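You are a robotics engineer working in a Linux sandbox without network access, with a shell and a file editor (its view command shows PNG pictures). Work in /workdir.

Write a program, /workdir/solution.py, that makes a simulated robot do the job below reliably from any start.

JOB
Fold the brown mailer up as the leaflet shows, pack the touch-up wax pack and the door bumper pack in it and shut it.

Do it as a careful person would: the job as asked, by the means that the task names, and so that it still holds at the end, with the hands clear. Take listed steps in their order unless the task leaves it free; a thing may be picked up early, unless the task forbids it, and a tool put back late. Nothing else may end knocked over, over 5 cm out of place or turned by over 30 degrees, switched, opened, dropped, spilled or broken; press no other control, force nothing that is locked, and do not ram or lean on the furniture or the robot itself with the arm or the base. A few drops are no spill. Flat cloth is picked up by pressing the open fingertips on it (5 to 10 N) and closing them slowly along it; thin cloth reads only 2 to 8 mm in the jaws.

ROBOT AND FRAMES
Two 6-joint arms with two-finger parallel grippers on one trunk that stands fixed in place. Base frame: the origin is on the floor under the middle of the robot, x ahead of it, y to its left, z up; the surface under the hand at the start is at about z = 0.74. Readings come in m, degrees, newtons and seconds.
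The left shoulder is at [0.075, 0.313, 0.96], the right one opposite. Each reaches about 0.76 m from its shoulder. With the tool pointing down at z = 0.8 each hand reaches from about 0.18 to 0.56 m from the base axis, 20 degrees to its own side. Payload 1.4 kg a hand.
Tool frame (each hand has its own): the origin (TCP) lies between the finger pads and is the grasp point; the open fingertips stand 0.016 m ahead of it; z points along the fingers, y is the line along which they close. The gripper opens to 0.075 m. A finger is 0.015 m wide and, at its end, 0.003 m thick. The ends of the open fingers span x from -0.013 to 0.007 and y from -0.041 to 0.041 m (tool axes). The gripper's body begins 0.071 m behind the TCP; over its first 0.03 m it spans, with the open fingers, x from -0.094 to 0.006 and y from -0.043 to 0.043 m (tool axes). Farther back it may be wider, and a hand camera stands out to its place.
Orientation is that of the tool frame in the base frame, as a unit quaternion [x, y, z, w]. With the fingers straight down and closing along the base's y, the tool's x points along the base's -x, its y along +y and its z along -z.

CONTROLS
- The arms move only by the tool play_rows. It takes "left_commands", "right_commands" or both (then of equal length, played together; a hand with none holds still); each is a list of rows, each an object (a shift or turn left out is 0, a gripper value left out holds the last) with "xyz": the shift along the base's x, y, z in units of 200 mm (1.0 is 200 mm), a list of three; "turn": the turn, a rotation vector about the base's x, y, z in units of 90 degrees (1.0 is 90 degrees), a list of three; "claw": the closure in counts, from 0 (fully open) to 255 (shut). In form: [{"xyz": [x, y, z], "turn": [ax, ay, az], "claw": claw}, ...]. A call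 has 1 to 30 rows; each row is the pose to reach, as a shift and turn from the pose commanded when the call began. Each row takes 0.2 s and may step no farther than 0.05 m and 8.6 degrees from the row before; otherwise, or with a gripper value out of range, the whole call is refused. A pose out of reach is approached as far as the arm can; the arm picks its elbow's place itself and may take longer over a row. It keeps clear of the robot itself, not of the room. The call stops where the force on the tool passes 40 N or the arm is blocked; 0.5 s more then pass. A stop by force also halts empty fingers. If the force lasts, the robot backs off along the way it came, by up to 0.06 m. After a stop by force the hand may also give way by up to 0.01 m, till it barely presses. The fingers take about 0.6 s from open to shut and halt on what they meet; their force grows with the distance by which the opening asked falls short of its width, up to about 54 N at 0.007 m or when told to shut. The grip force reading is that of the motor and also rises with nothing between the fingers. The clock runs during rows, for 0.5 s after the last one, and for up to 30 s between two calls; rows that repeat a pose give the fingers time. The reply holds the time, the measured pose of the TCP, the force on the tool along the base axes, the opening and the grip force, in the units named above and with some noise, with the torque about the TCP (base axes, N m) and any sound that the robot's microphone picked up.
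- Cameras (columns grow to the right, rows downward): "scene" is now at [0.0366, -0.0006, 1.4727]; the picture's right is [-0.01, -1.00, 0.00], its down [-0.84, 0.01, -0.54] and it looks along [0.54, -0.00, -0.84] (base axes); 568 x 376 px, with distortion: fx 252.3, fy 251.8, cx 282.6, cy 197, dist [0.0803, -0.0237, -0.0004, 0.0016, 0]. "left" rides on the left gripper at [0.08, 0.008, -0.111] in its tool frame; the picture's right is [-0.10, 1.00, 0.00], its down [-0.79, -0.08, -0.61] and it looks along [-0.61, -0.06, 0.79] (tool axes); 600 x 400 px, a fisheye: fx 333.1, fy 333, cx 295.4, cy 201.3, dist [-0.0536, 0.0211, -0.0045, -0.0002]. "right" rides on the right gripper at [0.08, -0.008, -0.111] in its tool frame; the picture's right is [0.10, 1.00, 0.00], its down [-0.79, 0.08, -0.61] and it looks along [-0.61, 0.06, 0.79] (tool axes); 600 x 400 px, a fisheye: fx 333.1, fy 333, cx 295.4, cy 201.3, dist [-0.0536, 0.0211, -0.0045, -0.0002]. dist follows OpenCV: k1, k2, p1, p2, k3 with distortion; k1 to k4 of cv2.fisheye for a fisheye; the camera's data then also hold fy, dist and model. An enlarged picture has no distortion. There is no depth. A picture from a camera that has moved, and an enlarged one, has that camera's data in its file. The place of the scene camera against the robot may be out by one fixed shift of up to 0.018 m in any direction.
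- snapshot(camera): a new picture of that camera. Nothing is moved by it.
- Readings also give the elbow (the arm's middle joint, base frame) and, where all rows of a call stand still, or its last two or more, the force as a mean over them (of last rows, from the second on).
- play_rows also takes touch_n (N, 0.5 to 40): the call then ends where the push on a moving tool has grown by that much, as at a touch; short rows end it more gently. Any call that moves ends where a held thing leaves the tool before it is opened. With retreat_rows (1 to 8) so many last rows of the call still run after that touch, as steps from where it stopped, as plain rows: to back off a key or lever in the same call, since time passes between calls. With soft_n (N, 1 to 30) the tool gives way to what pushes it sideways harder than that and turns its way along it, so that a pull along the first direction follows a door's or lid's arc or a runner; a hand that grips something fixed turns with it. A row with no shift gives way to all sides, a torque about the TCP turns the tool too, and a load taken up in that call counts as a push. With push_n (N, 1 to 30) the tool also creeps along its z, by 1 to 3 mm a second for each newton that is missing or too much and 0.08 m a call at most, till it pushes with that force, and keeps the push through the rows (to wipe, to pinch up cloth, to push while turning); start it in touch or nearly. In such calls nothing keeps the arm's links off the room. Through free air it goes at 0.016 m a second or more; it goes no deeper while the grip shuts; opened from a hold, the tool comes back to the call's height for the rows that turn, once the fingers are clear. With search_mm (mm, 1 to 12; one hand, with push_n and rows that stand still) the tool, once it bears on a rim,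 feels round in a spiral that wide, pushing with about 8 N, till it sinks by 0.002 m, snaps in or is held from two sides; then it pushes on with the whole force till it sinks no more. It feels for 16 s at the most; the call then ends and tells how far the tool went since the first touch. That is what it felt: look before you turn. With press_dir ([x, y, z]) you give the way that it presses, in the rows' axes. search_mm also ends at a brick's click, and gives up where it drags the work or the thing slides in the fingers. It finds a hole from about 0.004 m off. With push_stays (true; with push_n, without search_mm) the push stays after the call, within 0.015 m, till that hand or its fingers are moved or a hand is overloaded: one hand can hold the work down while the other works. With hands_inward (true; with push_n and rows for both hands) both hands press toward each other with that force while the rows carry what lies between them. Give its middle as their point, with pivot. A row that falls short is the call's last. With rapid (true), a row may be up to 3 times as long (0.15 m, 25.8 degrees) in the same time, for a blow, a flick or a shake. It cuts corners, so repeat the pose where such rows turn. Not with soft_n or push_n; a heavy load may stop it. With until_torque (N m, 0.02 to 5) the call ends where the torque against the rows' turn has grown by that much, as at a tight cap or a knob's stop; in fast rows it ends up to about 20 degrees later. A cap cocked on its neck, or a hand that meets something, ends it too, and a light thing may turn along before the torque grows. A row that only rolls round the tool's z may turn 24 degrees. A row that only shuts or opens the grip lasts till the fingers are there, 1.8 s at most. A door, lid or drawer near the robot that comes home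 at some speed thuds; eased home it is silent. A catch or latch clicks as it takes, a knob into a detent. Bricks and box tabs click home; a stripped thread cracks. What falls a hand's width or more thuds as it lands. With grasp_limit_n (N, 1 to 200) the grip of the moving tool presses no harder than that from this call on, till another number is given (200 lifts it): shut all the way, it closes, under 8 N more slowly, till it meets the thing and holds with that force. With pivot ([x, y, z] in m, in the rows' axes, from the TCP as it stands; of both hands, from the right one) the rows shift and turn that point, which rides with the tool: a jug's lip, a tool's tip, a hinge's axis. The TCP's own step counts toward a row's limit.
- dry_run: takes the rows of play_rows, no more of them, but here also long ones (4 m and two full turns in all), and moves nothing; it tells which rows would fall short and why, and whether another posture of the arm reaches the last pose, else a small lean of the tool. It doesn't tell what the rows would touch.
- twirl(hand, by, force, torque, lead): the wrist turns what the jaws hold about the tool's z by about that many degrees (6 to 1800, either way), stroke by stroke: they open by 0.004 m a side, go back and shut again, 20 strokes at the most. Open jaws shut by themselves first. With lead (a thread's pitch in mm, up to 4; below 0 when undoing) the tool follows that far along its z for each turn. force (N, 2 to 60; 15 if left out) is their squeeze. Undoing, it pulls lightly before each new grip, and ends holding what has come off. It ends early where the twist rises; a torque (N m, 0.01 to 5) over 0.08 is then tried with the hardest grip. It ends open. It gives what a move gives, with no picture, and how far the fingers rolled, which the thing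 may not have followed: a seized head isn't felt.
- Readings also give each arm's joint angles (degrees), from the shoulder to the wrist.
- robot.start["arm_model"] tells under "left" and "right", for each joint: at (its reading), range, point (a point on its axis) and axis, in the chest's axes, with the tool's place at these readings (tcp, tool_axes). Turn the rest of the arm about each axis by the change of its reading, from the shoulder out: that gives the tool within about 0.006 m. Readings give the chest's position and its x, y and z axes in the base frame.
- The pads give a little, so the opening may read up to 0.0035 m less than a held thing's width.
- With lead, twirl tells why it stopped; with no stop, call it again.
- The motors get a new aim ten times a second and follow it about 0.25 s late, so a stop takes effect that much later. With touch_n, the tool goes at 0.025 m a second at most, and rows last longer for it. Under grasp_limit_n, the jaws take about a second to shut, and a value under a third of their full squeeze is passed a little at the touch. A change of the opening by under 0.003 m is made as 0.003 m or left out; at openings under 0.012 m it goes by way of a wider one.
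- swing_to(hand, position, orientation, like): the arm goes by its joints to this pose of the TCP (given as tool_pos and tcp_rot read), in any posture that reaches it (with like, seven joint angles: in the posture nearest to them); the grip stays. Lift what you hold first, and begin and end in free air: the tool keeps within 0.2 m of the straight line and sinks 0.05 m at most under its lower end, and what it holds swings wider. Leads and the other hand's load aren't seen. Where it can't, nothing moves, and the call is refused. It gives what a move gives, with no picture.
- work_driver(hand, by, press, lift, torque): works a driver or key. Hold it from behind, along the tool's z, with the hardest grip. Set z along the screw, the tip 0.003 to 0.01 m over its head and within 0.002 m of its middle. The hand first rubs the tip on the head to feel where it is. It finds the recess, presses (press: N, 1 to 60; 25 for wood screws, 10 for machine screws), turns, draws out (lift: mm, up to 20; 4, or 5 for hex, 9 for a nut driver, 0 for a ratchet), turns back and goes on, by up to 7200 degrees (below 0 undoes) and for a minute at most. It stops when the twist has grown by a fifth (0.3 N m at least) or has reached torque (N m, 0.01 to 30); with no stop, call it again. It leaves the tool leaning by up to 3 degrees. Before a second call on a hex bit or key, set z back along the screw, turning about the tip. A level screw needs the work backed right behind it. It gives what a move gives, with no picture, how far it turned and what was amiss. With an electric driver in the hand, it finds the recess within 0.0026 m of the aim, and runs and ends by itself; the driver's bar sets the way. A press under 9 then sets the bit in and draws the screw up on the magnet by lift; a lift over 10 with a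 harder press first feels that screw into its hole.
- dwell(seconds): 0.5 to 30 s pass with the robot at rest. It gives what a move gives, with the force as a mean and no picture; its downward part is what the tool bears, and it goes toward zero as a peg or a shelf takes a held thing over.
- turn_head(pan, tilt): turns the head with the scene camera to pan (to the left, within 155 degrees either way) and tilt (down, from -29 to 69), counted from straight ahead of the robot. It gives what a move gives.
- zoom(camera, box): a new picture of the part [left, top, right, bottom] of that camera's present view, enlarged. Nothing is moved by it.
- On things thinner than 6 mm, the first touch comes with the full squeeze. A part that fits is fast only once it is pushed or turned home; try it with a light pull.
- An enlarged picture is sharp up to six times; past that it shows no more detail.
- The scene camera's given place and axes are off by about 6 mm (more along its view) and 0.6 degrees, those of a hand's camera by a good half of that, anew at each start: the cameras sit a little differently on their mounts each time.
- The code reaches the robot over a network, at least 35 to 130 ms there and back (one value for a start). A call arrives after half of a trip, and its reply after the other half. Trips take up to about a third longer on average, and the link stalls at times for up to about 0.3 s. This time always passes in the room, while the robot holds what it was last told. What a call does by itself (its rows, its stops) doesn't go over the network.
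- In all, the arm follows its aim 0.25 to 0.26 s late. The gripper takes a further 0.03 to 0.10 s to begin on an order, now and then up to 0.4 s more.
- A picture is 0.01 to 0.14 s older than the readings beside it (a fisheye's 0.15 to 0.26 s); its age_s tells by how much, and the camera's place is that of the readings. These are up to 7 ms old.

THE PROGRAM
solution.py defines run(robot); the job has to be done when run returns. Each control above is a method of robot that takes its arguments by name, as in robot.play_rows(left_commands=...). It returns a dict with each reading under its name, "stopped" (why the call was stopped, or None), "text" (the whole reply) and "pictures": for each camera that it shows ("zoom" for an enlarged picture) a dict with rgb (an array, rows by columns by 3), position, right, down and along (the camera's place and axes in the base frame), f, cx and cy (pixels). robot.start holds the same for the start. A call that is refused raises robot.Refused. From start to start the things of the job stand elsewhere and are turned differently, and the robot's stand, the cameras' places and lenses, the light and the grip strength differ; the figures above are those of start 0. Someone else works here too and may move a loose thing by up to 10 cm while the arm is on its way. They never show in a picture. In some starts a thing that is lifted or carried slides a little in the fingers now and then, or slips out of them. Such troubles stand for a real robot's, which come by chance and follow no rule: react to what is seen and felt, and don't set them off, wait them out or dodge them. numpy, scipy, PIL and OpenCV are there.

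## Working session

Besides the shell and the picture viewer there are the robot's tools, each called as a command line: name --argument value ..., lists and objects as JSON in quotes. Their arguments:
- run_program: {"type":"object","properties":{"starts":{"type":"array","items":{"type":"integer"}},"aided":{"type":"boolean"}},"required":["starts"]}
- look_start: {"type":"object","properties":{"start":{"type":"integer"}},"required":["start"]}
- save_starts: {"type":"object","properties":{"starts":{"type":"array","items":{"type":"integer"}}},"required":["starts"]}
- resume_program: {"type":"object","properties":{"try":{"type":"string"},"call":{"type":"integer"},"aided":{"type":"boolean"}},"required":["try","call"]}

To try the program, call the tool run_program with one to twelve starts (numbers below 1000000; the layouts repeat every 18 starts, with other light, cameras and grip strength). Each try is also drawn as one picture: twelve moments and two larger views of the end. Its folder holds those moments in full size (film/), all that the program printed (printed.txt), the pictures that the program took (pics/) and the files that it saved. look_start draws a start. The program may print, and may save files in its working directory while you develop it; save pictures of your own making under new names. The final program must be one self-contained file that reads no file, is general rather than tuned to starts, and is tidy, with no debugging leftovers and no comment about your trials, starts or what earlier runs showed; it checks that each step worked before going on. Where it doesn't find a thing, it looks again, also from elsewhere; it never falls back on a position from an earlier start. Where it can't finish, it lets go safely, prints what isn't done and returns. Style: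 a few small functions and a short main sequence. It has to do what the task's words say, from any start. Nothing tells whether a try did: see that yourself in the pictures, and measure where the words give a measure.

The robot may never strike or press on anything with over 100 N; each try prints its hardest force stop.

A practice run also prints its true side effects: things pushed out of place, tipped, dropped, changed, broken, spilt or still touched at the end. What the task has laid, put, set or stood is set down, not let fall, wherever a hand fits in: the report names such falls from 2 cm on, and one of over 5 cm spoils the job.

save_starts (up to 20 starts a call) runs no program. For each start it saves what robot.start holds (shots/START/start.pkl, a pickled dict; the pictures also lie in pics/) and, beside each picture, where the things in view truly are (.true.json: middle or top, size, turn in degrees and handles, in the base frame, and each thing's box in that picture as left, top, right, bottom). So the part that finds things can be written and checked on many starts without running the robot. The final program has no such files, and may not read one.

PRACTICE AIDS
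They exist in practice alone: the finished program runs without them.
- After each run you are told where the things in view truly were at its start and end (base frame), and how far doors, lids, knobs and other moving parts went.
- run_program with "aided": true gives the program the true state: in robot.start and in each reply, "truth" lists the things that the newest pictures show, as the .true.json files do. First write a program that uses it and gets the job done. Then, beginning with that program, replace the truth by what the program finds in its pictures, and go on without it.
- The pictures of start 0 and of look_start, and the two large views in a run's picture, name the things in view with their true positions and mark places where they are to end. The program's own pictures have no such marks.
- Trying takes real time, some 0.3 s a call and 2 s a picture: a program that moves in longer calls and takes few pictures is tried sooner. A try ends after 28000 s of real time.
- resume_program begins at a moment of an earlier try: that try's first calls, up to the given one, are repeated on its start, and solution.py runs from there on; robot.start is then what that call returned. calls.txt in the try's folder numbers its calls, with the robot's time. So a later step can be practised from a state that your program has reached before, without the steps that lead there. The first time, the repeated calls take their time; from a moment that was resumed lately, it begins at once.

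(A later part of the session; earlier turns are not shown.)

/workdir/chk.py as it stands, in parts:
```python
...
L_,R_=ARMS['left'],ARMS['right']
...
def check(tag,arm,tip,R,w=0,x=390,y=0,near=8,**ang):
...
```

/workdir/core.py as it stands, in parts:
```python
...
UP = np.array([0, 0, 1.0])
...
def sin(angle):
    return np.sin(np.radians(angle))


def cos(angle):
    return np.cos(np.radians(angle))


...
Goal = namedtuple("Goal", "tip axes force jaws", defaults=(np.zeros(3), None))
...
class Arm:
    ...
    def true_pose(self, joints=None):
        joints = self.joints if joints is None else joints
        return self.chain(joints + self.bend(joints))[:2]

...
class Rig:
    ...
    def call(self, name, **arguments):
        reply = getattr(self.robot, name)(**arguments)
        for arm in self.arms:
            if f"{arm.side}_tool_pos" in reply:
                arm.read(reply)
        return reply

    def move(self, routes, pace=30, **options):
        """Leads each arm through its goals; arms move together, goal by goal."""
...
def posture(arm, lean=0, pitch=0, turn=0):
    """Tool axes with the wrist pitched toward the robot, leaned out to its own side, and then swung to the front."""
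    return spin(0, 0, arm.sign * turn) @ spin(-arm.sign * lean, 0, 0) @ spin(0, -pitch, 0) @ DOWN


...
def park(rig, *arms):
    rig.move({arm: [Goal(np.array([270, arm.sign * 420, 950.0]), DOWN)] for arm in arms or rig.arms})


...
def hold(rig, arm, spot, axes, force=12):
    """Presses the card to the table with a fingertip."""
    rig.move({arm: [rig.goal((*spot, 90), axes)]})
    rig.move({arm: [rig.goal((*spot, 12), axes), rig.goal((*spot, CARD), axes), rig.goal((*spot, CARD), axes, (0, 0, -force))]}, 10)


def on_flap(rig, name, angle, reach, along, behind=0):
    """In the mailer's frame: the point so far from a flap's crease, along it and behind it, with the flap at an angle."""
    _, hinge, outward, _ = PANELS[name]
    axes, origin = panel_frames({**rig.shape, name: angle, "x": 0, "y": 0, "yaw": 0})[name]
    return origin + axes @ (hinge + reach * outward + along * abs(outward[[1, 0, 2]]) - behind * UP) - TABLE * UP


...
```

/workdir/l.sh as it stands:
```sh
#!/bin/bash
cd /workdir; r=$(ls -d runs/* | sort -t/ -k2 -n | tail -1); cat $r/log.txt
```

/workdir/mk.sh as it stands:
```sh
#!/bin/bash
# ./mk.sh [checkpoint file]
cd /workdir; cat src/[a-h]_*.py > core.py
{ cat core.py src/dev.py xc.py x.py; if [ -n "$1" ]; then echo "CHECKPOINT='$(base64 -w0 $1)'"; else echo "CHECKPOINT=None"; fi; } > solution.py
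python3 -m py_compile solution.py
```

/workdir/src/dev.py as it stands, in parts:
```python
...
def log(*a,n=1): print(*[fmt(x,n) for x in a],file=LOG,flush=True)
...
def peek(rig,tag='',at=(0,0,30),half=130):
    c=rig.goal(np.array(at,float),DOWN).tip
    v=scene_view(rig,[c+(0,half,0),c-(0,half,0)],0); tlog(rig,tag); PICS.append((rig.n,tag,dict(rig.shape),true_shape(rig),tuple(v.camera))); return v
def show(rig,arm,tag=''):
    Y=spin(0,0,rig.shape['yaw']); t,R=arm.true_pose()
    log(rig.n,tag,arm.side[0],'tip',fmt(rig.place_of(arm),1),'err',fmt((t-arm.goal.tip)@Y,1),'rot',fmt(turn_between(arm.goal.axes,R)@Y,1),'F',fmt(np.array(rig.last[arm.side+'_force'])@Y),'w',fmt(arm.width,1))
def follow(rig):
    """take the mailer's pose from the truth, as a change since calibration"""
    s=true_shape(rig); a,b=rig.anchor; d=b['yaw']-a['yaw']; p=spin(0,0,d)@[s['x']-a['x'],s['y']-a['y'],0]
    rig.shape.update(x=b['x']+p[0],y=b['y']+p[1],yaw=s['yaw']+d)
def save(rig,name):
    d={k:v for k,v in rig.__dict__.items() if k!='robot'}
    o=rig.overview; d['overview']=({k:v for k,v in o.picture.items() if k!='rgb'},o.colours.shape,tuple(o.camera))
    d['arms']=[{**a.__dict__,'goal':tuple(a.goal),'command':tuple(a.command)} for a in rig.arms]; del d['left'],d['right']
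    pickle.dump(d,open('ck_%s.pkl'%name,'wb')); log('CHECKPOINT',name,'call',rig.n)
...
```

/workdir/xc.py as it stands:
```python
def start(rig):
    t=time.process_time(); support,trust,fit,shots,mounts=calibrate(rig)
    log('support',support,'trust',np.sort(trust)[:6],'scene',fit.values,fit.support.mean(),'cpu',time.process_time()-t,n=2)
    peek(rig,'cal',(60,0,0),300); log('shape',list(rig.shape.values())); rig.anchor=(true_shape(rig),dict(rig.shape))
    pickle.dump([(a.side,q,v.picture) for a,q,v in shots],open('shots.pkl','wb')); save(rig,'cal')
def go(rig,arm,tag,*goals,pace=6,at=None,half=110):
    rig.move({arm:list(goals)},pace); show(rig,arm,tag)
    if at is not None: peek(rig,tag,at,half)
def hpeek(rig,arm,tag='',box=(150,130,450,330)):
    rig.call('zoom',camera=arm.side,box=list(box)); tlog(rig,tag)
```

```bash
cd /workdir; cat src/b_sight.py src/d_calib.py; cat chk.py
```

```text
# ---------------------------------------------------------------- pictures

Camera = namedtuple("Camera", "origin axes")


def shifted(camera, change, pivot):
    """The camera shifted by change[:3] and turned by change[3:] about the pivot."""
    turn = spin(*change[3:])
    return Camera(pivot + turn @ (camera.origin - pivot) + change[:3], turn @ camera.axes)


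class View:
    """A picture with its lens and the camera's place."""

    def __init__(self, picture):
        self.picture = picture
        self.camera = Camera(np.array(picture["position"]) * 1e3,
                             np.array([picture["right"], picture["down"], picture["along"]]).T)
        self.colours = cv2.GaussianBlur(np.log(picture["rgb"].astype(np.float32) + 8), (0, 0), 0.7)
        self.masks = None

    def project(self, points, camera=None):
        camera, lens = camera or self.camera, self.picture
        x, y, z = np.moveaxis((points - camera.origin) @ camera.axes, -1, 0)
        k = lens.get("dist", np.zeros(5))
        if lens.get("model") == "fisheye":
            radius = np.hypot(x, y) + 1e-9
            angle = np.minimum(np.arctan2(radius, z), 1.4)
            gain = angle * np.polyval([k[3], k[2], k[1], k[0], 1], angle ** 2) / radius
            x, y = x * gain, y * gain
        else:
            x, y = x / z, y / z
            square = x * x + y * y
            gain = np.polyval([k[4], k[1], k[0], 1], square) + 2 * (k[2] * y + k[3] * x)
            x, y = x * gain + k[3] * square, y * gain + k[2] * square
        return np.stack([lens["f"] * x + lens["cx"], lens.get("fy", lens["f"]) * y + lens["cy"]], -1)

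    def sample(self, pixels, image=None):
        image = self.colours if image is None else image
        grid = pixels.reshape(-1, pixels.shape[-2], 2).astype(np.float32)
        values = cv2.remap(image, grid, None, cv2.INTER_LINEAR, borderMode=cv2.BORDER_REPLICATE)
        return values.reshape(pixels.shape[:-1] + image.shape[2:])

    def shows(self, pixels, margin=3):
        return ((pixels > margin) & (pixels < np.array(self.colours.shape[1::-1]) - 1 - margin)).all(-1)

    def mask_strangers(self, card_pixels):
        """Marks what is not brown: near something dark and grey (an arm), and grey at all."""
        soft = cv2.blur(self.colours, (3, 3))
        warmth, light = soft[..., 0] - soft[..., 2], soft[..., 1]
        card_warmth, card_light = self.sample(card_pixels[None], np.dstack([warmth, light]))[0].T
        brown = np.percentile(card_warmth, 70)
        grey = cv2.morphologyEx(np.uint8(warmth < 0.45 * brown), cv2.MORPH_OPEN, np.ones((9, 9)))
        dark = cv2.dilate(grey & (light < np.median(card_light[card_warmth >= brown])), np.ones((7, 7)))
        self.masks = np.dstack([dark, grey]).astype(np.float32)


def cross_sections(view, marks, camera, reach):
    """For each mark: its pixel, its normal there, px per mm along that, and a strip of pixels across it."""
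    points, halves, normals, _ = marks
    middle, start, end, beside = view.project(np.array([points, points - halves, points + halves, points + normals]), camera)
    along = 0.42 * (end - start)
    across = unit(along)[:, ::-1] * (1, -1)
    scale = (across * (beside - middle)).sum(1)
    across *= np.where(scale < 0, -1, 1)[:, None]
    strips = (middle[:, None, None] + along[:, None, None] * np.linspace(-1, 1, 10)[:, None, None]
              + across[:, None, None] * np.arange(-reach, reach + 1)[:, None])
    return middle, across, abs(scale), strips


def card_evidence(view, marks, camera, reach):
    """How clearly each mark of the card shows at each offset across it."""
    middle, across, scale, strips = cross_sections(view, marks, camera, reach + 10)
    if view.masks is None:
        view.mask_strangers(middle[view.shows(middle)])
    colours = view.sample(strips).mean(1)
    dark, grey = np.moveaxis(view.sample(strips, view.masks).mean(1), -1, 0)
    slope = gaussian_filter1d(colours, 0.8, axis=1, order=1)
    strength = np.hypot(slope.mean(-1), 1.5 * (slope[..., 0] - slope[..., 2])) / 0.04 * np.roll(grey < 0.3, 4, 1)
    slot = marks.kinds == SLOT
    width = np.clip(np.where(slot, 2.4, 1.7) * scale, 1, 5)
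    for size in 1, 1.4, 2, 2.8, 4, 5.6:
        lines = (marks.kinds != EDGE) & (abs(np.log(width / size)) <= 0.18)
        valley = gaussian_filter1d(colours[lines].mean(-1), size, axis=1, order=2, truncate=5) * size ** 2
        strength[lines] = np.maximum(valley, 0) / np.where(slot[lines], 0.3, 0.025)[:, None] * (grey[lines] < 0.9)
    length = np.linalg.norm(strips[:, 0, 0] - strips[:, -1, 0], axis=1)
    weight = np.minimum(1, length / 12) * np.minimum(1, scale / 0.4) * np.array([0.6, 1, 3, 0])[marks.kinds]
    evidence = strength ** 2 / (1 + strength ** 2) * weight[:, None] * view.shows(strips).all(1) * (dark < 0.05)
    return middle, across, evidence[:, 10:-10]


def finger_evidence(view, marks, camera, reach):
    """How clearly the picture brightens outward across each mark of a finger's outline."""
    middle, across, _, strips = cross_sections(view, marks, camera, reach)
    slope = gaussian_filter1d(np.exp(view.sample(strips)[..., 0]).mean(1), 0.8, axis=1, order=1).clip(0) / 10
    return middle, across, slope / np.sqrt(1 + slope ** 2)


def nearest_peaks(evidence, tolerance):
    """The offset and weight of each row's best peak, favouring those within the tolerance of the middle."""
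    reach = evidence.shape[1] // 2
    before, here, after = evidence[:, :-2], evidence[:, 1:-1], evidence[:, 2:]
    offsets = np.arange(1 - reach, reach)
    weights = here * (here >= before) * (here > after) * np.exp(-0.5 * (offsets / tolerance) ** 2)
    exact = offsets + np.clip((after - before) / (2 * (2 * here - before - after) + 1e-6), -0.5, 0.5)
    best = np.arange(len(here)), weights.argmax(1)
    return exact[best], weights[best]


def sensitivity(view, model, values, middle, across):
    """How far each mark moves across itself for a unit of each of the model's values."""
    moved = [model(values + step) for step in np.eye(len(values)) * 0.01]
    return np.array([((view.project(marks.points, camera) - middle) * across).sum(1) for marks, camera in moved]).T / 0.01


def search(view, model, values, spread, reach, evidence_of=card_evidence):
    """Roughly the values, within the spread, with which model(values) = (marks, camera) meets the picture."""
    middle, across, evidence = evidence_of(view, *model(values), reach)
    near = view.shows(middle, -40)
    slopes = sensitivity(view, model, values, middle, across)[near]
    evidence = (evidence - cv2.blur(evidence, (31, 1)))[near]
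    random = np.random.default_rng(0)
    guesses = random.normal(size=(15000, len(values))) * spread
    for blur in 6, 5, 4, 3, 2.5, 2:
        offsets = np.clip(np.rint(guesses @ slopes.T).astype(int) + reach, 0, 2 * reach)
        scores = gaussian_filter1d(evidence, blur, axis=1)[np.arange(len(evidence)), offsets].sum(1)
        best = guesses[np.argsort(-scores)[:100]]
        guesses = np.vstack([best, np.repeat(best, 30, 0) + random.normal(size=(3000, len(values))) * spread * blur / 20])
    return values + best[0]


Fit = namedtuple("Fit", "values information support")


def refine(view, model, values, spread, evidence_of=card_evidence, tolerances=(5, 4, 3, 2, 2, 2)):
    """The exact values near the given ones, and how well each mark then shows."""
    prior, start = np.diag(1 / np.asarray(spread, float) ** 2), values
    for tolerance in tolerances:
        middle, across, evidence = evidence_of(view, *model(values), int(2.5 * tolerance) + 1)
        offsets, weights = nearest_peaks(evidence, tolerance)
        slopes, step = sensitivity(view, model, values, middle, across), np.zeros(len(values))
        for _ in range(4):
            trust = weights / ((tolerance / 2) ** 2 + (offsets - slopes @ step) ** 2)
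            information = slopes.T @ (slopes * trust[:, None]) + prior
            step = np.linalg.solve(information, slopes.T @ (trust * offsets) - prior @ (values - start))
        values = values + step
    return Fit(values, information, weights * np.exp(-offsets ** 2 / 2))


# ---------------------------------------------------------------- finding the mailer, and the hands against it

TABLE_CORNER, TABLE_CELL = np.array([60.0, -560.0]), 2.0
FINGER = np.array([(6.5, 23.5, -52), (6.5, 12, -25), (6.5, 5.7, -8), (6.5, 3.8, 6), (6, 2.3, 15), (6, -0.25, 15),
                   (-5.3, -0.25, 15), (-12.4, -0.25, 8), (-26, -0.25, -11), (-38, -0.25, -31)])


def scene_view(rig, points, margin=25):
    """An enlarged picture around the points, with the scene camera's known error taken out."""
    pixels = rig.overview.project(np.array(points, float))
    middle, size = (pixels.max(0) + pixels.min(0)) / 2, np.ptp(pixels, axis=0) + margin
    whole = np.array(rig.overview.colours.shape[1::-1])
    size = whole * min(1, max(size / whole))
    corner = np.clip(middle - size / 2, 0, whole - size)
    view = View(rig.call("zoom", camera="scene", box=[*map(int, corner), *map(int, corner + size)])["pictures"]["zoom"])
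    view.camera = rig.overview.camera
    return view


def top_view(view, height=0):
    """The picture laid out on a level over the table: rows along x, columns along y."""
    cells = np.moveaxis(np.mgrid[:380, :560], 0, -1) * TABLE_CELL + TABLE_CORNER
    pixels = view.project(np.dstack([cells, np.full(cells.shape[:2], TABLE + height)]))
    return view.sample(pixels), view.shows(pixels)


def band_pass(image):
    return cv2.GaussianBlur(image, (0, 0), 1.2) - cv2.GaussianBlur(image, (0, 0), 5)


def blank_guesses(view):
    """Shapes at which a drawing of the blank, darker than the table and creased, matches the picture."""
    colours, shown = top_view(view)
    warmth = cv2.blur(colours[..., 0] - colours[..., 2], (3, 3))
    brown = cv2.erode(np.uint8(shown & (warmth > 0.55 * np.median(warmth[shown]))), np.ones((9, 9)))
    image = cv2.copyMakeBorder(np.tanh(band_pass(colours.mean(-1)) / 0.02) * brown, *[160] * 4, cv2.BORDER_CONSTANT)
    guesses = []
    for yaw in range(-180, 180, 3):
        drawing = np.zeros((321, 321), np.float32)
        for panel in PANELS.values():
            corners = np.int32(16 * (160 + panel.outline @ spin(0, 0, yaw)[1::-1, :2].T / TABLE_CELL))
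            cv2.fillPoly(drawing, [corners], -1, shift=4)
            cv2.polylines(drawing, [corners], True, -2, shift=4)
        _, score, _, cell = cv2.minMaxLoc(cv2.matchTemplate(image, band_pass(drawing), cv2.TM_CCORR))
        guesses.append((score, *TABLE_CORNER + TABLE_CELL * np.array(cell[::-1]), yaw))
    return [dict(x=x, y=y, yaw=yaw) for _, x, y, yaw in sorted(guesses, reverse=True)]


def shape_model(view, shape, names):
    def model(values):
        return placed_marks({**shape, **dict(zip(names, values))}, view.camera.origin), view.camera
    return model, np.array([shape.get(name, 0) for name in names], float)


def fit_pose(view, shape, spread=(6, 6, 2)):
    """The shape with its place on the table fitted to the picture, and the share of its marks that show."""
    names = "x", "y", "yaw"
    model, values = shape_model(view, shape, names)
    fit = refine(view, model, search(view, model, values, np.array(spread), 50), spread)
    return {**shape, **dict(zip(names, fit.values))}, fit.support.mean()


def finger_marks():
    """The outline of the open fingers as the hand's camera sees it, in tool axes from the fingertips."""
    rows = []
    for sign in 1, -1:
        outline = (FINGER + (0, OPEN / 2, -TIP)) * (1, sign, 1)
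        for a, b in zip(outline, outline[1:]):
            rows += [(a + part * (b - a), (b - a) / 7, sign * unit(np.cross(a - (80, 0, -127), b - a)), EDGE)
                     for part in (0.2, 0.5, 0.8)]
    return Marks(*map(np.array, zip(*rows)))


def find_mount(arm, views):
    """Where a hand's camera truly sits, in tool axes from the fingertips, by the fingers in its pictures."""
    mean = View({**views[-1].picture, "rgb": np.mean([view.picture["rgb"] for view in views], 0)})
    told = Camera((mean.camera.origin - arm.read_tip) @ arm.read_axes, arm.read_axes.T @ mean.camera.axes)
    marks, spread = finger_marks(), np.repeat([3.5, 0.35], 3)

    def model(change):
        return marks, shifted(told, change, told.origin)
    rough = search(mean, model, np.zeros(6), spread, 40, finger_evidence)
    return model(refine(mean, model, rough, spread, finger_evidence, (3, 2, 2, 1.5)).values)[1]


def sighting(rig, arm, joints, view, mount, wide):
    """What a hand's picture tells: its pose error, how sure that is, and how the unknowns would explain it."""
    tip, axes, pivots, shafts = arm.chain(joints + arm.bend(joints))
    camera = Camera(tip + axes @ mount.origin, axes @ mount.axes)
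    marks = placed_marks(rig.shape, camera.origin)

    def model(change):
        return marks, shifted(camera, change, tip)
    change = np.zeros(6)
    for spread, reach in [((9, 3.2), 80), ((3, 1.2), 30)] if wide else []:
        change = search(view, model, change, np.repeat(spread, 3), reach)
    fit = refine(view, model, change, np.repeat([8, 4], 3), tolerances=(4, 3, 2, 2))
    sureness = np.linalg.inv(2 * np.linalg.inv(fit.information) + np.diag(np.repeat([0.4, 0.08], 3) ** 2))
    slopes, first = np.zeros((6, 21)), 3 + 9 * rig.arms.index(arm)
    slopes[:2, :2] = -np.eye(2)
    slopes[:, 2] = [*np.radians([tip[1] - rig.shape["y"], rig.shape["x"] - tip[0]]), 0, 0, 0, -1]
    slopes[:, first:first + 6] = np.hstack([np.radians(np.cross(shafts, tip - pivots)), shafts]).T
    slopes[3:, first + 6:first + 9] = axes
    return fit.values, sureness, slopes


def fit_hands(rig, shots, mounts):
    """Fits the mailer's place, the joints' offsets and the cameras' tilts to the pictures; the share that agree."""
    prior = np.diag(1 / np.array([12, 12, 1] + 2 * [1, 2.5, 2.5, 2.5, 2, 2, 0.3, 0.3, 0.3]) ** 2)
    total = np.zeros(21)
    for wide in True, False, False:
        errors, sureness, slopes = map(np.array, zip(*(sighting(rig, *shot, mounts[shot[0]], wide) for shot in shots)))
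        trust = np.ones(len(shots))
        for scale in 400, 200, 100, 50, 30, 30, 30:
            weighted = np.einsum("n,nij,nik->njk", trust, slopes, sureness)
            step = np.linalg.solve(prior + (weighted @ slopes).sum(0), np.einsum("njk,nk", weighted, errors) - prior @ total)
            misses = errors - slopes @ step
            trust = 1 / (1 + (np.einsum("ni,nij,nj->n", misses, sureness, misses) / scale) ** 2)
        total += step
        rig.shape.update({name: rig.shape[name] + change for name, change in zip(("x", "y", "yaw"), step)})
        for arm, change in zip(rig.arms, step[3:].reshape(2, 9)):
            arm.offsets = arm.offsets + change[:6]
            mounts[arm] = shifted(mounts[arm], np.r_[0, 0, 0, change[6:]], np.zeros(3))
    return trust


def park(rig, *arms):
    rig.move({arm: [Goal(np.array([270, arm.sign * 420, 950.0]), DOWN)] for arm in arms or rig.arms})


def take_shots(rig, arm):
    """Pictures of the blank from the postures in which the hand will work."""
    shots = []
    for x, y, height, lean, pitch, turn in ((380, 150, 110, 10, 0, 0), (430, 170, 80, 45, 0, 0), (340, 200, 90, 40, 0, 20),
                                            (340, 90, 80, 20, 0, 30), (330, 20, 100, 0, 10, 30), (410, 0, 80, 25, 0, 0),
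                                            (440, 80, 120, 45, 15, 10), (370, 110, 75, 0, 20, -10)):
        tip = np.array([x, arm.sign * y, TABLE + height])
        rig.move({arm: [Goal(tip, posture(arm, lean, pitch, turn), jaws=OPEN)]})
        shots.append((arm, arm.joints, View(rig.call("snapshot", camera=arm.side)["pictures"][arm.side])))
    return shots, find_mount(arm, [view for _, _, view in shots])


def find_blank(rig):
    rig.overview = View(rig.call("snapshot", camera="scene")["pictures"]["scene"])
    guesses = blank_guesses(scene_view(rig, [(x, y, TABLE) for x in (150, 740) for y in (-330, 330)], 0))
    view = scene_view(rig, placed_marks(guesses[0], rig.overview.camera.origin).points)
    rig.shape, support = fit_pose(view, guesses[0])
    return view, support


def calibrate(rig):
    park(rig)
    rig.call("turn_head", pan=0, tilt=62)
    view, support = find_blank(rig)
    shots, mounts = [], {}
    for arm in rig.arms:
        more, mounts[arm] = take_shots(rig, arm)
        shots += more
        park(rig, arm)
    trust = fit_hands(rig, shots, mounts)
    marks, pivot = placed_marks(rig.shape, view.camera.origin), np.array([rig.shape["x"], rig.shape["y"], TABLE])

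    def model(change):
        return marks, shifted(view.camera, change, pivot)
    spread = np.repeat([15, 0.8], 3)
    fit = refine(view, model, search(view, model, np.zeros(6), spread, 60), spread)
    rig.overview.camera = model(fit.values)[1]
    for arm in rig.arms:
        arm.goal = Goal(*arm.true_pose(arm.aim))
    return support, trust, fit, shots, mounts
"""design aid: clearance of the gripper to the panels"""
from core import *
import pickle
ZS=[16,8,-8,-11,-31,-43,-49,-52,-57]; XS=[-5,-12,-25,-28,-45,-60,-80,-92,-92]; TS=[2.3,3.5,6,7,15,20,23,24,24]
def cloud(w):
    P=[];L=[]
    for z in np.r_[np.arange(16,-10,-2.),np.arange(-10,-72,-4.)]:
        x0=np.interp(-z,-np.array(ZS),XS); t=np.interp(-z,-np.array(ZS),TS)
        for s in (1,-1):
            for x in np.linspace(x0,6.5,int((6.5-x0)/3)+2):
                for y in np.linspace(0,t,int(t/3)+2):
                    if y in(0,t) or x in(x0,6.5) or z==16: P.append((x,s*(w/2+y),z)); L.append(('tip' if z>6 else 'fin')+('' if w<5 else '+-'[s<0]))
    def box(x0,x1,y0,y1,z0,z1,l):
        for x in np.linspace(x0,x1,int((x1-x0)/5)+2):
            for y in np.linspace(y0,y1,int((y1-y0)/5)+2):
                for z in np.linspace(z0,z1,int((z1-z0)/5)+2):
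                    if x in(x0,x1) or y in(y0,y1) or z in(z0,z1): P.append((x,y,z)); L.append(l)
    box(-94,6,-43,43,-88,-71,'rail'); box(-74,-14,-30,30,-230,-88,'wrist'); box(-14,95,-16,16,-125,-101,'cam')
    return np.array(P)-(0,0,16),np.array(L)
CL={}
def slab(P,outline):
    a=outline; b=np.roll(a,-1,0); d=P[:,None,:2]-a; e=b-a; f=np.clip((d*e).sum(-1)/(e*e).sum(-1),0,1)
    dist=np.linalg.norm(d-f[...,None]*e,axis=-1).min(1); c=e[:,0]*d[...,1]-e[:,1]*d[...,0]
    dist[(c>=0).all(1)|(c<=0).all(1)]=0
    return np.hypot(dist,np.maximum(abs(P[:,2])-1.4,0))
ck=pickle.load(open('runs/011_start15/ck_cal.pkl','rb')); ARMS={}
for st in ck['arms']:
    A=Arm.__new__(Arm); A.__dict__.update(st); A.offsets=np.zeros(6); ARMS[A.side]=A
L_,R_=ARMS['left'],ARMS['right']
AB={'front wall':'F','back wall':'B','left front ear':'lfe','right front ear':'rfe','left back ear':'lbe','right back ear':'rbe','left outer wall':'lo','left wall top':'lt','left inner wall':'li','right outer wall':'ro','right wall top':'rt','right inner wall':'ri','lid':'L','left lid wing':'lw','right lid wing':'rw','tuck flap':'T','floor':'floor'}
def check(tag,arm,tip,R,w=0,x=390,y=0,near=8,**ang):
    shape=dict(x=0,y=0,yaw=0,**{k:ang[v] for k,v in AB.items() if v in ang})
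    if w not in CL: CL[w]=cloud(w)
    C,Lb=CL[w]; P=C@R.T+tip+(0,0,TABLE); out=[]
    for n,(ax,o) in panel_frames(shape).items():
        d=slab((P-o)@ax,PANELS[n].outline)
        s=' '.join('%s%.0f'%(l,d[Lb==l].min()) for l in sorted(set(Lb[d<near])))
        if s: out.append(AB[n]+':'+s)
    big=~np.char.startswith(Lb,'tip')&~np.char.startswith(Lb,'fin'); low=P[big,2].min()-TABLE
    q=arm.solve(np.array(tip,float)+(x,y,TABLE),R,arm.home); t,RR,Pv,_=arm.chain(q); miss=np.linalg.norm(t-tip-(x,y,TABLE))
    m=np.minimum(q-arm.limits[:,0],arm.limits[:,1]-q); m[2]=q[2]-28
    print('%-10s'%tag,np.round(tip).astype(int),'| '+', '.join(out),'| low %.0f xmin %.0f wrist x%.0f z%.0f | j%d margin %.0f'%(low,P[:,0].min()+x,Pv[3:,0].min(),Pv[3:,2].min(),m.argmin()+1,m.min()),'MISS %.0f'%miss if miss>.5 else '')
```

View /workdir/start0/pics/000_scene.png

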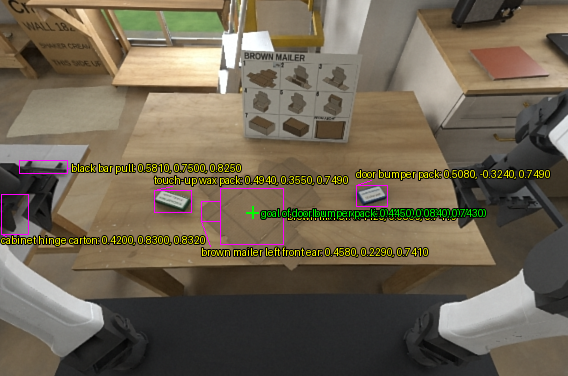

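```bash
cd /workdir
cat > d3.py <<'E'
from chk import *
def wallpt(a,r,v,b=1.4): return np.array([56.6+r*cos(a)+b*sin(a),v,1.4+r*sin(a)-b*cos(a)])
for a in 50,57:
  for p in (50,0,0),(50,-15,0),(50,-30,0),(60,-20,0),(55,0,-20),(55,0,-35),(45,-20,-15):
    check('a%d %s'%(a,p),R_,wallpt(a,54,-70,8),posture(R_,*p),x=375,B=a,rw=45)
for a,p in (75,(50,-15,0)),(90,(50,-10,0)),(110,(45,0,0)),(125,(40,0,0)),(140,(25,0,0)),(140,(10,0,0)),(140,(40,0,0)):
    check('a%d %s'%(a,p),R_,wallpt(a,54,-65,8),posture(R_,*p),x=375,B=a,rw=45)
for a in 100,115,125,135:
    check('hold %d'%a,L_,np.array([-45,20,3.]),posture(L_,-30,10,-90),x=375,B=a,rw=45,near=25)
E
python3 d3.py
```

```text
a50 (50, 0, 0) [ 97 -70  38] | B:fin0 tip0, L:fin0 tip3, rbe:fin0, rw:fin0 rail0 | low 61 xmin 377 wrist x500 z872 | j5 margin 39 
a50 (50, -15, 0) [ 97 -70  38] | B:fin0 tip0, L:fin0 tip3, rbe:fin1, rw:fin0 rail0 | low 43 xmin 411 wrist x553 z862 | j3 margin 10 
a50 (50, -30, 0) [ 97 -70  38] | B:fin0 tip0, L:fin0 tip3, rbe:fin5, rw:fin0 rail1 | low 23 xmin 449 wrist x337 z582 | j4 margin -426 MISS 211
a50 (60, -20, 0) [ 97 -70  38] | B:fin0 tip0, L:fin0 tip4, rbe:fin2, rw:fin0 | low 25 xmin 423 wrist x422 z853 | j4 margin -282 MISS 79
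a50 (55, 0, -20) [ 97 -70  38] | B:fin0 tip0, L:fin0 tip3, rbe:fin1, rw:fin0 rail0 | low 52 xmin 413 wrist x555 z862 | j3 margin 3 
a50 (55, 0, -35) [ 97 -70  38] | B:fin0 tip0, L:fin0 rail1 tip4, rbe:fin6, rw:fin0 rail0 | low 52 xmin 444 wrist x374 z633 | j4 margin -417 MISS 214
a50 (45, -20, -15) [ 97 -70  38] | B:fin0 tip0, L:fin0 rail0 tip2, T:rail6, rbe:fin6, rw:fin0 rail0 | low 42 xmin 448 wrist x347 z600 | j4 margin -424 MISS 222
a57 (50, 0, 0) [ 93 -70  42] | B:fin0 tip0, L:fin0 tip3, rbe:fin0, rw:fin0 rail0 | low 65 xmin 373 wrist x495 z877 | j5 margin 39 
a57 (50, -15, 0) [ 93 -70  42] | B:fin0 tip0, L:fin0 tip3, rbe:fin1, rw:fin0 rail0 | low 48 xmin 406 wrist x548 z866 | j3 margin 14 
a57 (50, -30, 0) [ 93 -70  42] | B:fin0 tip0, L:fin0 tip2, rbe:fin6, rw:fin1 tip8 | low 28 xmin 444 wrist x360 z614 | j4 margin -420 MISS 203
a57 (60, -20, 0) [ 93 -70  42] | B:fin0 tip0, L:fin0 tip3, rbe:fin3, rw:fin0 | low 30 xmin 418 wrist x256 z507 | j4 margin -81 MISS 218
a57 (55, 0, -20) [ 93 -70  42] | B:fin0 tip0, L:fin0 tip4, rbe:fin2, rw:fin0 rail1 | low 57 xmin 408 wrist x550 z867 | j3 margin 9 
a57 (55, 0, -35) [ 93 -70  42] | B:fin0 tip0, L:fin0 tip3, rbe:fin7, rw:fin0 rail5 | low 57 xmin 440 wrist x383 z642 | j4 margin -415 MISS 205
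a57 (45, -20, -15) [ 93 -70  42] | B:fin0 tip0, L:fin0 rail0 tip2, rbe:fin7, rw:fin0 rail0 | low 47 xmin 443 wrist x354 z610 | j4 margin -423 MISS 215
a75 (50, -15, 0) [ 78 -65  51] | B:fin0 tip0, L:fin0 tip1, rbe:fin6, rw:fin2 | low 57 xmin 392 wrist x534 z875 | j4 margin 23 
a90 (50, -10, 0) [ 65 -65  55] | B:fin2 tip0, L:fin2 tip2, rbe:fin7, rw:fin4 | low 67 xmin 366 wrist x508 z883 | j5 margin 37 
a110 (45, 0, 0) [ 46 -65  55] | B:fin2 tip0, L:fin3 tip3, rw:fin4 | low 86 xmin 326 wrist x447 z899 | j5 margin 45 
a125 (40, 0, 0) [ 32 -65  50] | B:fin4 tip0, L:fin4 tip4 | low 89 xmin 312 wrist x434 z903 | j5 margin 50 
a140 (25, 0, 0) [ 20 -65  42] | B:tip2, L:tip4 | low 103 xmin 300 wrist x427 z915 | j4 margin 56 
a140 (10, 0, 0) [ 20 -65  42] | B:tip2, L:tip4 | low 120 xmin 300 wrist x434 z927 | j4 margin 44 
a140 (40, 0, 0) [ 20 -65  42] | B:fin6 tip1, L:fin6 tip4 | low 81 xmin 300 wrist x422 z895 | j5 margin 50 
hold 100   [-45  20   3] | floor:fin6 tip0, F:fin7 tip7 | low 55 xmin 176 wrist x220 z875 | j5 margin 69 
hold 115   [-45  20   3] | floor:fin6 tip0, F:fin7 tip7 | low 55 xmin 176 wrist x220 z875 | j5 margin 69 
hold 125   [-45  20   3] | floor:fin6 tip0, F:fin7 tip7 | low 55 xmin 176 wrist x220 z875 | j5 margin 69 
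hold 135   [-45  20   3] | floor:fin6 tip0, F:fin7 tip7, L:fin20 rail0 wrist11, T:cam17 fin22 rail0 wrist0, rw:rail24 | low 55 xmin 176 wrist x220 z875 | j5 margin 69 
```

```bash
cd /workdir; cat runs/027_start11/log.txt; echo; cat runs/026_start11/log.txt; grep -n "def experiment" -A22 runs/026_start11/solution.py 2>/dev/null | cut -c1-250; ls runs/026_start11
```

```text
92 light r tip 176.3 -85.5 31.5 err 4.3 1.3 4.5 rot 1.1 -0.2 -0.1 F 7 3 1 w 2.5
93 a20 r tip 160.6 -84.4 61.6 err 4.3 2.4 -3.4 rot 0.6 -0.8 -0.5 F 7 2 -4 w 2.7
94 a20 TRUE 386 10 3  B=14 rw=80
95 a40 r tip 131.6 -86.0 92.6 err 3.1 0.8 -2.6 rot 0.4 -0.2 -0.6 F 7 1 -7 w 2.7
96 a40 TRUE 385 9 3  B=32 L=1 rw=80
97 a60 r tip 94.3 -87.6 112.8 err 2.2 -0.7 -1.3 rot 0.8 -0.1 -1.0 F 9 3 -4 w 2.7
98 a60 TRUE 385 9 2  B=52 L=1 rw=81
99 a80 r tip 53.1 -88.7 120.1 err 1.7 -1.8 0.6 rot 1.0 -0.0 -1.1 F 7 0 -2 w 2.7
100 a80 TRUE 385 9 2  B=71 L=1 rw=81
101 play_rows None ['the left forearm leant on something, up to 5 N']
101 a100 r tip 20.1 -90.5 117.9 err 8.7 -3.6 7.3 rot 2.6 -1.5 -3.1 F 7 -3 3 w 3.0
102 a100 TRUE 376 11 -3  B=76 L=7 rw=79 T=-6
103 dwell None ['the left forearm leant on something, up to 5 N']
103 dwell r tip 19.8 -90.6 118.0 err 8.5 -3.8 7.4 rot 2.5 -1.6 -3.2 F 5 -1 3 w 3.0
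CHECKPOINT a100 call 103
105 open TRUE 378 12 -2  B=56 L=3 rw=70 T=-1
106 out r tip 20.8 -95.3 147.9 err -0.7 -0.3 -0.1 rot -0.1 -0.2 -0.2 F 4 1 -0 w 30.2
109 rest TRUE 378 12 -2  rw=47
CHECKPOINT rest call 109
-15 0 -90 300 ok 315 ok 330 ok 345 ok
-20 0 -90 300 ok 315 ok 330 ok 345 ok
-25 0 -90 300 ok 315 ok 330 ok 345 ok
-30 0 -90 300 ok 315 ok 330 ok 345 ok
-25 15 -90 300 ok 315 ok 330 ok 345 ok
55 0 30 300 body 315 ok 330 ok 345 ok
55 0 45 300 body 315 body 330 ok 345 ok

77 hold l tip 171.6 57.6 -0.3 err -3.4 2.6 -3.1 rot 0.8 0.4 0.1 F -1 1 17 w 0.0
pry right lid wing miss -6.6 6.8 1.1
   20 3.8 2.7 12.9
   28 3.5 3.9 15.2
   36 4.3 5.8 21.1
   44 4.1 8.7 26.5
84 pry r tip 187.2 -99.6 32.8 err -2.8 -3.3 -4.2 rot -0.7 1.0 -0.1 F -1 -9 0 w 40.7
85 bite r tip 182.9 -110.8 4.5 err -7.1 5.2 1.0 rot 0.0 1.1 0.4 F -8 -4 2 w 40.1
87 pinch r tip 174.7 -84.6 29.9 err 4.7 1.5 6.8 rot 1.3 -0.6 -0.2 F -3 -3 4 w 2.1
88 pinch TRUE 386 10 3  rw=79
CHECKPOINT wing call 91
92 a20 r tip 166.3 -84.0 52.2 err 4.6 2.1 -0.8 rot 0.1 -0.7 0.0 F 9 3 -4 w 2.1
93 a20 TRUE 386 10 3  B=9 L=1 rw=80
94 a40 r tip 150.4 -87.7 74.5 err 5.6 -1.6 -4.9 rot -0.3 -0.7 -1.0 F 9 2 -4 w 2.1
95 a40 TRUE 384 9 2  B=21 L=-1 rw=81
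96 a60 r tip 127.4 -92.3 97.5 err 6.4 -6.2 -2.3 rot -0.3 -0.9 -2.1 F 8 2 -5 w 2.1
97 a60 TRUE 381 7 0 tilt 1 z 744.0 B=34 lfe=1 lo=1 L=-4 rw=80
98 a80 r tip 100.6 -96.5 114.3 err 8.2 -10.3 2.0 rot 0.1 -1.4 -3.2 F 8 1 -4 w 2.1
99 a80 TRUE 377 5 -2 tilt 2 z 744.0 B=47 lfe=2 lo=2 L=-6 rw=79
100 a100 r tip 72.5 -99.7 121.7 err 10.8 -13.6 5.8 rot 1.2 -1.8 -4.7 F 7 -1 -3 w 2.1
101 a100 TRUE 373 6 -4 tilt 1 z 743.0 B=57 lfe=1 L=-6 rw=78
808:def experiment(rig):
809-    L,R=rig.arms; at=(90,-60,50); G=rig.goal
810-    hold(rig,L,(175,55),posture(L,10,15,0),17); show(rig,L,'hold')
811-    ax=posture(R,10,20); W='right lid wing'
812-    pry(rig,R,W,53.4,190,ax,7)
813-    sweep(rig,R,W,45,190,(5,20,35,50,65),ax)
814-    def handle(a,l,jaws=0,f=0):
815-        rig.shape.update({'back wall':a,'lid':l}); p=on_flap(rig,W,80,22,170)
816-        return G(p,spin(0,-(a+l),0)@posture(R,10,15),f*np.array([-sin(a),0,cos(a)]),jaws)
817-    go(rig,R,'pinch',handle(0,0,30),handle(0,0),handle(0,0),handle(0,0),at=at)
818-    let_go(rig,L); hold(rig,L,(0,50),posture(L,0,15,-90),15); save(rig,'wing')
819-    for a in 20,40,60,80,100:
820-        go(rig,R,'a%d'%a,handle(a-10,5-a/2,0,3),handle(a,-a/2,0,3),at=at,half=170)
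821-CHECKPOINT='gASVBSQAAAAAAAB9lCiMBGFybXOUXZQofZQojARzaWRllIwEbGVmdJSMBHNpZ26USwGMBGhvbWWUjBZudW1weS5fY29yZS5tdWx0aWFycmF5lIwMX3JlY29uc3RydWN0lJOUjAVudW1weZSMB25kYXJyYXmUk5RLAIWUQwFilIeUUpQoSwFLBoWUaAuMBWR0eXBllJOUjAJmOJSJiIeUUpQoSwOMATyUTk5OSv////
calls.txt
ck_wing.pkl
film
film.png
log.txt
pics
printed.txt
rec.pkl
solution.py
```

```bash
cd /workdir; python3 tools.py 027 3 520 -6:
```

```text
runs/027_start11 6
```

View /workdir/tmp/a.png

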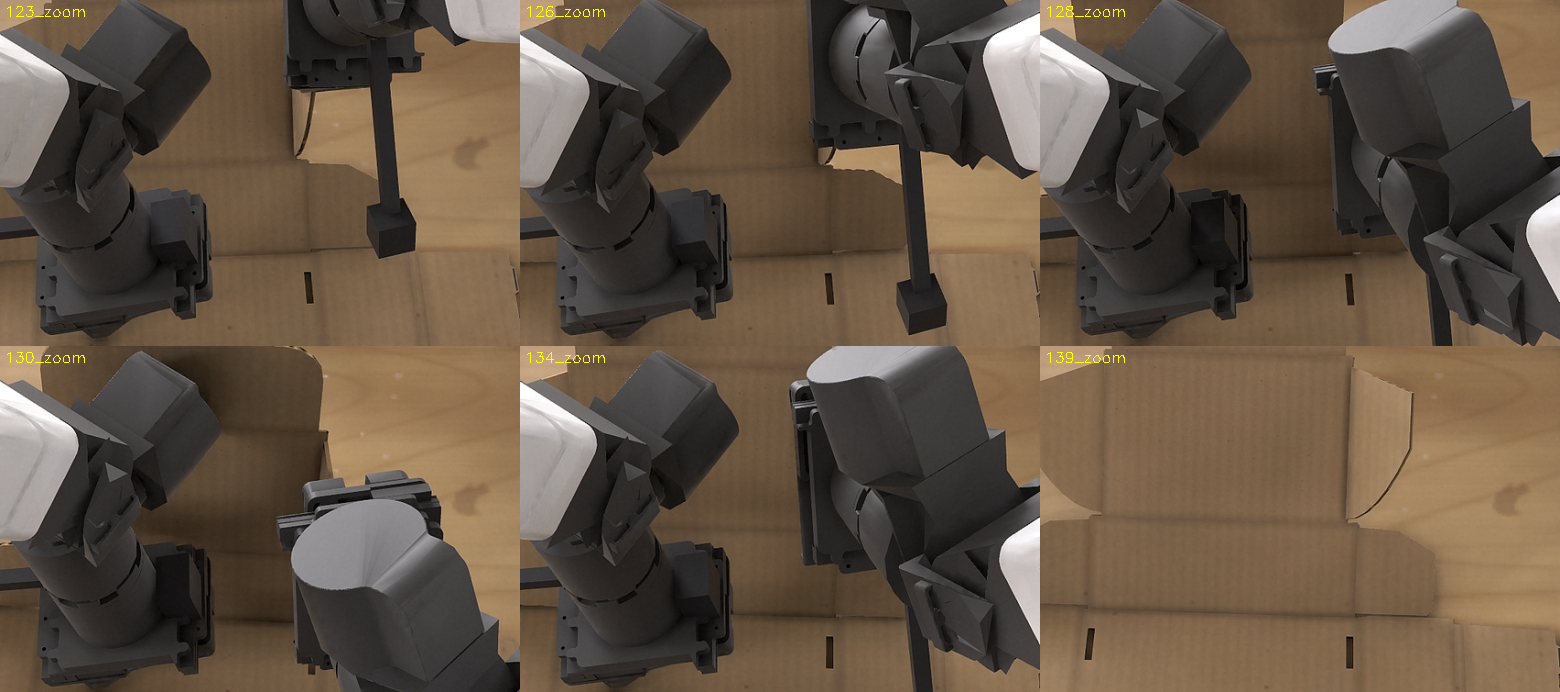

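```bash
cd /workdir; cat > x.py <<'E'
def experiment(rig):
    L,R=rig.arms; at=(40,-20,70); G=rig.goal
    follow(rig); log(list(rig.shape.values()))
    rig.move({R:[R.goal]},grasp_limit_n=200)
    hold(rig,L,(-45,10),posture(L,-30,10,-90),18); show(rig,L,'hold')
    def push(a,behind,lean,v=-60,f=3,r=105,down=0):
        return G(on_flap(rig,'back wall',a,r,v,behind),posture(R,lean,0,0),f*np.array([-sin(a),0,cos(a)])-down*UP)
    g=push(32,28,55,-150,0)
    go(rig,R,'near',Goal(g.tip+(0,-20,80),g.axes,jaws=0),g,pace=25)
    go(rig,R,'in',push(32,28,55,-60,0),at=at,half=170)
    for a,b,lean in (50,20,55),(70,12,52),(90,6,50),(105,4,45),(118,3,40):
        go(rig,R,'a%d'%a,push(a,b,lean,down=max(0,a-80)/20),at=at,half=170)
    save(rig,'a118')
    g=L.goal; t=L.true_pose()[0]
    rig.move({L:[Goal(t,g.axes,-5*UP),Goal(t+4*UP,g.axes),Goal(t+(0,60,12),g.axes)]},8); peek(rig,'off',at,170)
    rig.move({L:[Goal(t+(0,200,30),g.axes)]},25)
    for a,b,lean in (130,3,35),(140,3,30),(148,3,30):
        go(rig,R,'a%d'%a,push(a,b,lean,f=2,down=2),at=at,half=170)
    rig.call('dwell',seconds=8); peek(rig,'dwell',at,170)
    rig.move({R:[push(a,5,lean,f=0) for a,lean in ((125,35),(105,45),(85,50),(70,50))]+[push(70,15,50,-170,0)]},10)
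    park(rig); peek(rig,'rest',at,170); save(rig,'back')
E
./mk.sh runs/027_start11/ck_rest.pkl
```

```text
(no output)
```

resume_program --try "027_start11" --call 109 --aided true

```text
start 11: the program ran to its end; ended at 235 s after 30 calls; force stops 0; side effects: none; picture: runs/028_start11/film.png
truly, at the start (base frame, m): brown mailer middle [0.404, -0.057, 0.741], turned -54.0 degrees; touch-up wax pack middle [0.473, 0.249, 0.749], turned 162.0 degrees; brown mailer inside top [0.407, -0.055, 0.743], turned -54.0 degrees; door bumper pack middle [0.513, -0.408, 0.749], turned 157.0 degrees; black bar pull middle [0.531, 0.65, 0.825], turned -95.0 degrees; cabinet hinge carton middle [0.37, 0.73, 0.832], turned 180.0 degrees; brown mailer right front ear middle [0.402, -0.201, 0.741], turned to -0.0 degrees (shut 90.0, open 0.0); brown mailer left lid wing middle [0.482, 0.131, 0.741], turned to 0.0 degrees (shut 90.0, open 0.0); brown mailer left inner wall middle [0.289, 0.099, 0.741], turned to 0.0 degrees (shut 90.0, open 0.0)
truly, at the end (base frame, m): brown mailer middle [0.263, 0.099, 0.741], turned -125.0 degrees; touch-up wax pack middle [0.479, 0.259, 0.749], turned 151.0 degrees; brown mailer inside top [0.266, 0.097, 0.743], turned -125.0 degrees; door bumper pack middle [0.513, -0.408, 0.749], turned 157.0 degrees; brown mailer left front ear middle [0.257, 0.243, 0.742], turned to 0.2 degrees (shut 90.0, open 0.0); brown mailer left inner wall middle [0.374, 0.259, 0.742], turned to 0.0 degrees (shut 90.0, open 0.0); brown mailer left wall top middle [0.354, 0.23, 0.742], turned to -0.0 degrees (shut 90.0, open 0.0); brown mailer left outer wall middle [0.334, 0.202, 0.742], turned to 0.0 degrees (shut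 90.0, open 0.0); cabinet hinge carton middle [0.37, 0.73, 0.832], turned 180.0 degrees; brown mailer left back ear middle [0.389, 0.151, 0.766], turned to 0.1 degrees (shut 90.0, open 0.0); brown mailer front wall middle [0.191, 0.15, 0.742], turned to 0.0 degrees (shut 90.0, open 0.0); black bar pull middle [0.531, 0.65, 0.825], turned -95.0 degrees; brown mailer left lid wing middle [0.425, 0.114, 0.838], turned to 0.1 degrees (shut 90.0, open 0.0); brown mailer right lid wing middle [0.297, -0.046, 0.847], turned to 42.6 degrees (shut 90.0, open 0.0); brown mailer back wall middle [0.324, 0.057, 0.767], turned to 54.5 degrees (shut 90.0, open 0.0); brown mailer right back ear middle [0.257, -0.037, 0.766], turned to 0.0 degrees (shut 90.0, open 0.0)
truly, parts that move: brown mailer right front ear turns from 90 (shut) to 0 (open) degrees: -0 at the start, -0 to -0 on the way, 0 at the end; brown mailer left lid wing turns from 90 (shut) to 0 (open) degrees: 0 at the start, 0 to 0.1 on the way, 0.1 at the end; brown mailer left inner wall turns from 90 (shut) to 0 (open) degrees: 0 at the start, 0 to 0 on the way, 0 at the end; brown mailer right lid wing turns from 90 (shut) to 0 (open) degrees: 78.6 at the start, 42.6 to 81.1 on the way, 42.6 at the end; brown mailer left outer wall turns from 90 (shut) to 0 (open) degrees: 0.1 at the start, 0 to 0.1 on the way, 0 at the end; brown mailer right back ear turns from 90 (shut) to 0 (open) degrees: 0 at the start, 0 to 0 on the way, 0 at the end; brown mailer lid turns from 90 (shut) to 0 (open) degrees: -0 at the start, -1.2 to 6.6 on the way, 0.6 at the end; brown mailer left wall top turns from 90 (shut) to 0 (open) degrees: -0 at the start, -0 to -0 on the way, -0 at the end
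```

```bash
cd /workdir; ./l.sh; python3 tools.py last 4 400 -12:
```

```text
366.8 0.0 -4.1 75 0
112 hold l tip -48.9 12.2 5.0 err -3.9 2.2 2.2 rot 0.7 0.2 -0.6 F -2 0 24 w 0.0
113 near r tip 157.8 -150.1 31.9 err -2.7 -0.1 -1.4 rot -0.4 0.5 0.1 F -7 1 3 w 0.0
114 in r tip 161.2 -61.4 32.5 err 0.7 -1.4 -0.8 rot -0.1 0.1 -0.2 F -5 -2 1 w 0.0
115 in TRUE 379 12 -2  B=34 rw=53 T=-1
116 a50 r tip 131.9 -60.7 66.3 err -7.5 -0.7 -2.7 rot 0.0 2.7 0.1 F 7 -1 -3 w 0.0
117 a50 TRUE 379 12 -2  B=51 rw=49 T=-1
118 a70 r tip 93.6 -59.9 92.6 err -10.2 0.1 -3.4 rot 0.3 3.0 0.0 F 10 -0 -3 w 0.0
119 a70 TRUE 379 12 -2  B=73 L=3 rw=47 T=-1
120 a90 r tip 53.2 -59.5 101.7 err -9.4 0.5 -4.7 rot -0.2 2.5 0.2 F 7 1 -1 w 0.0
121 a90 TRUE 379 12 -2  B=94 L=4 rw=47 T=-1
122 a105 r tip 22.6 -61.6 96.0 err -10.7 -1.6 -7.8 rot -0.6 2.7 0.4 F 8 1 -3 w 0.0
123 a105 TRUE 379 12 -2  B=112 L=4 rw=47 T=-1
124 play_rows None ['the left forearm leant on something, up to 5 N']
124 a118 r tip 3.3 -63.8 88.7 err -6.6 -3.8 -6.8 rot -1.3 1.4 0.1 F 8 1 0 w 0.0
125 a118 TRUE 379 12 -2  B=124 L=3 rw=47 T=-1
CHECKPOINT a118 call 125
126 play_rows None ['the left forearm leant on something, up to 5 N']
127 off TRUE 306 42 -23  B=71 L=1 rw=47
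129 a130 r tip -18.4 -64.6 80.3 err -9.8 -4.6 -3.5 rot -0.7 2.7 -0.2 F 2 -1 2 w 0.0
130 a130 TRUE 299 52 -25  B=70 L=1 rw=47
131 a140 r tip -31.7 -67.0 66.7 err -9.8 -7.0 -4.5 rot -1.9 2.1 0.0 F 2 1 1 w 0.0
132 a140 TRUE 278 78 -29  B=61 L=1 rw=47
133 a148 r tip -44.9 -70.3 48.2 err -14.1 -10.3 -11.4 rot -3.0 2.8 -0.1 F 2 -0 2 w 0.0
134 a148 TRUE 263 99 -35 tilt 4 z 745.0 B=54 rw=43
136 dwell TRUE 263 99 -35 tilt 3 z 745.0 B=54 rw=43
139 rest TRUE 263 99 -35  B=54 rw=43
CHECKPOINT back call 139
runs/028_start11 12
```

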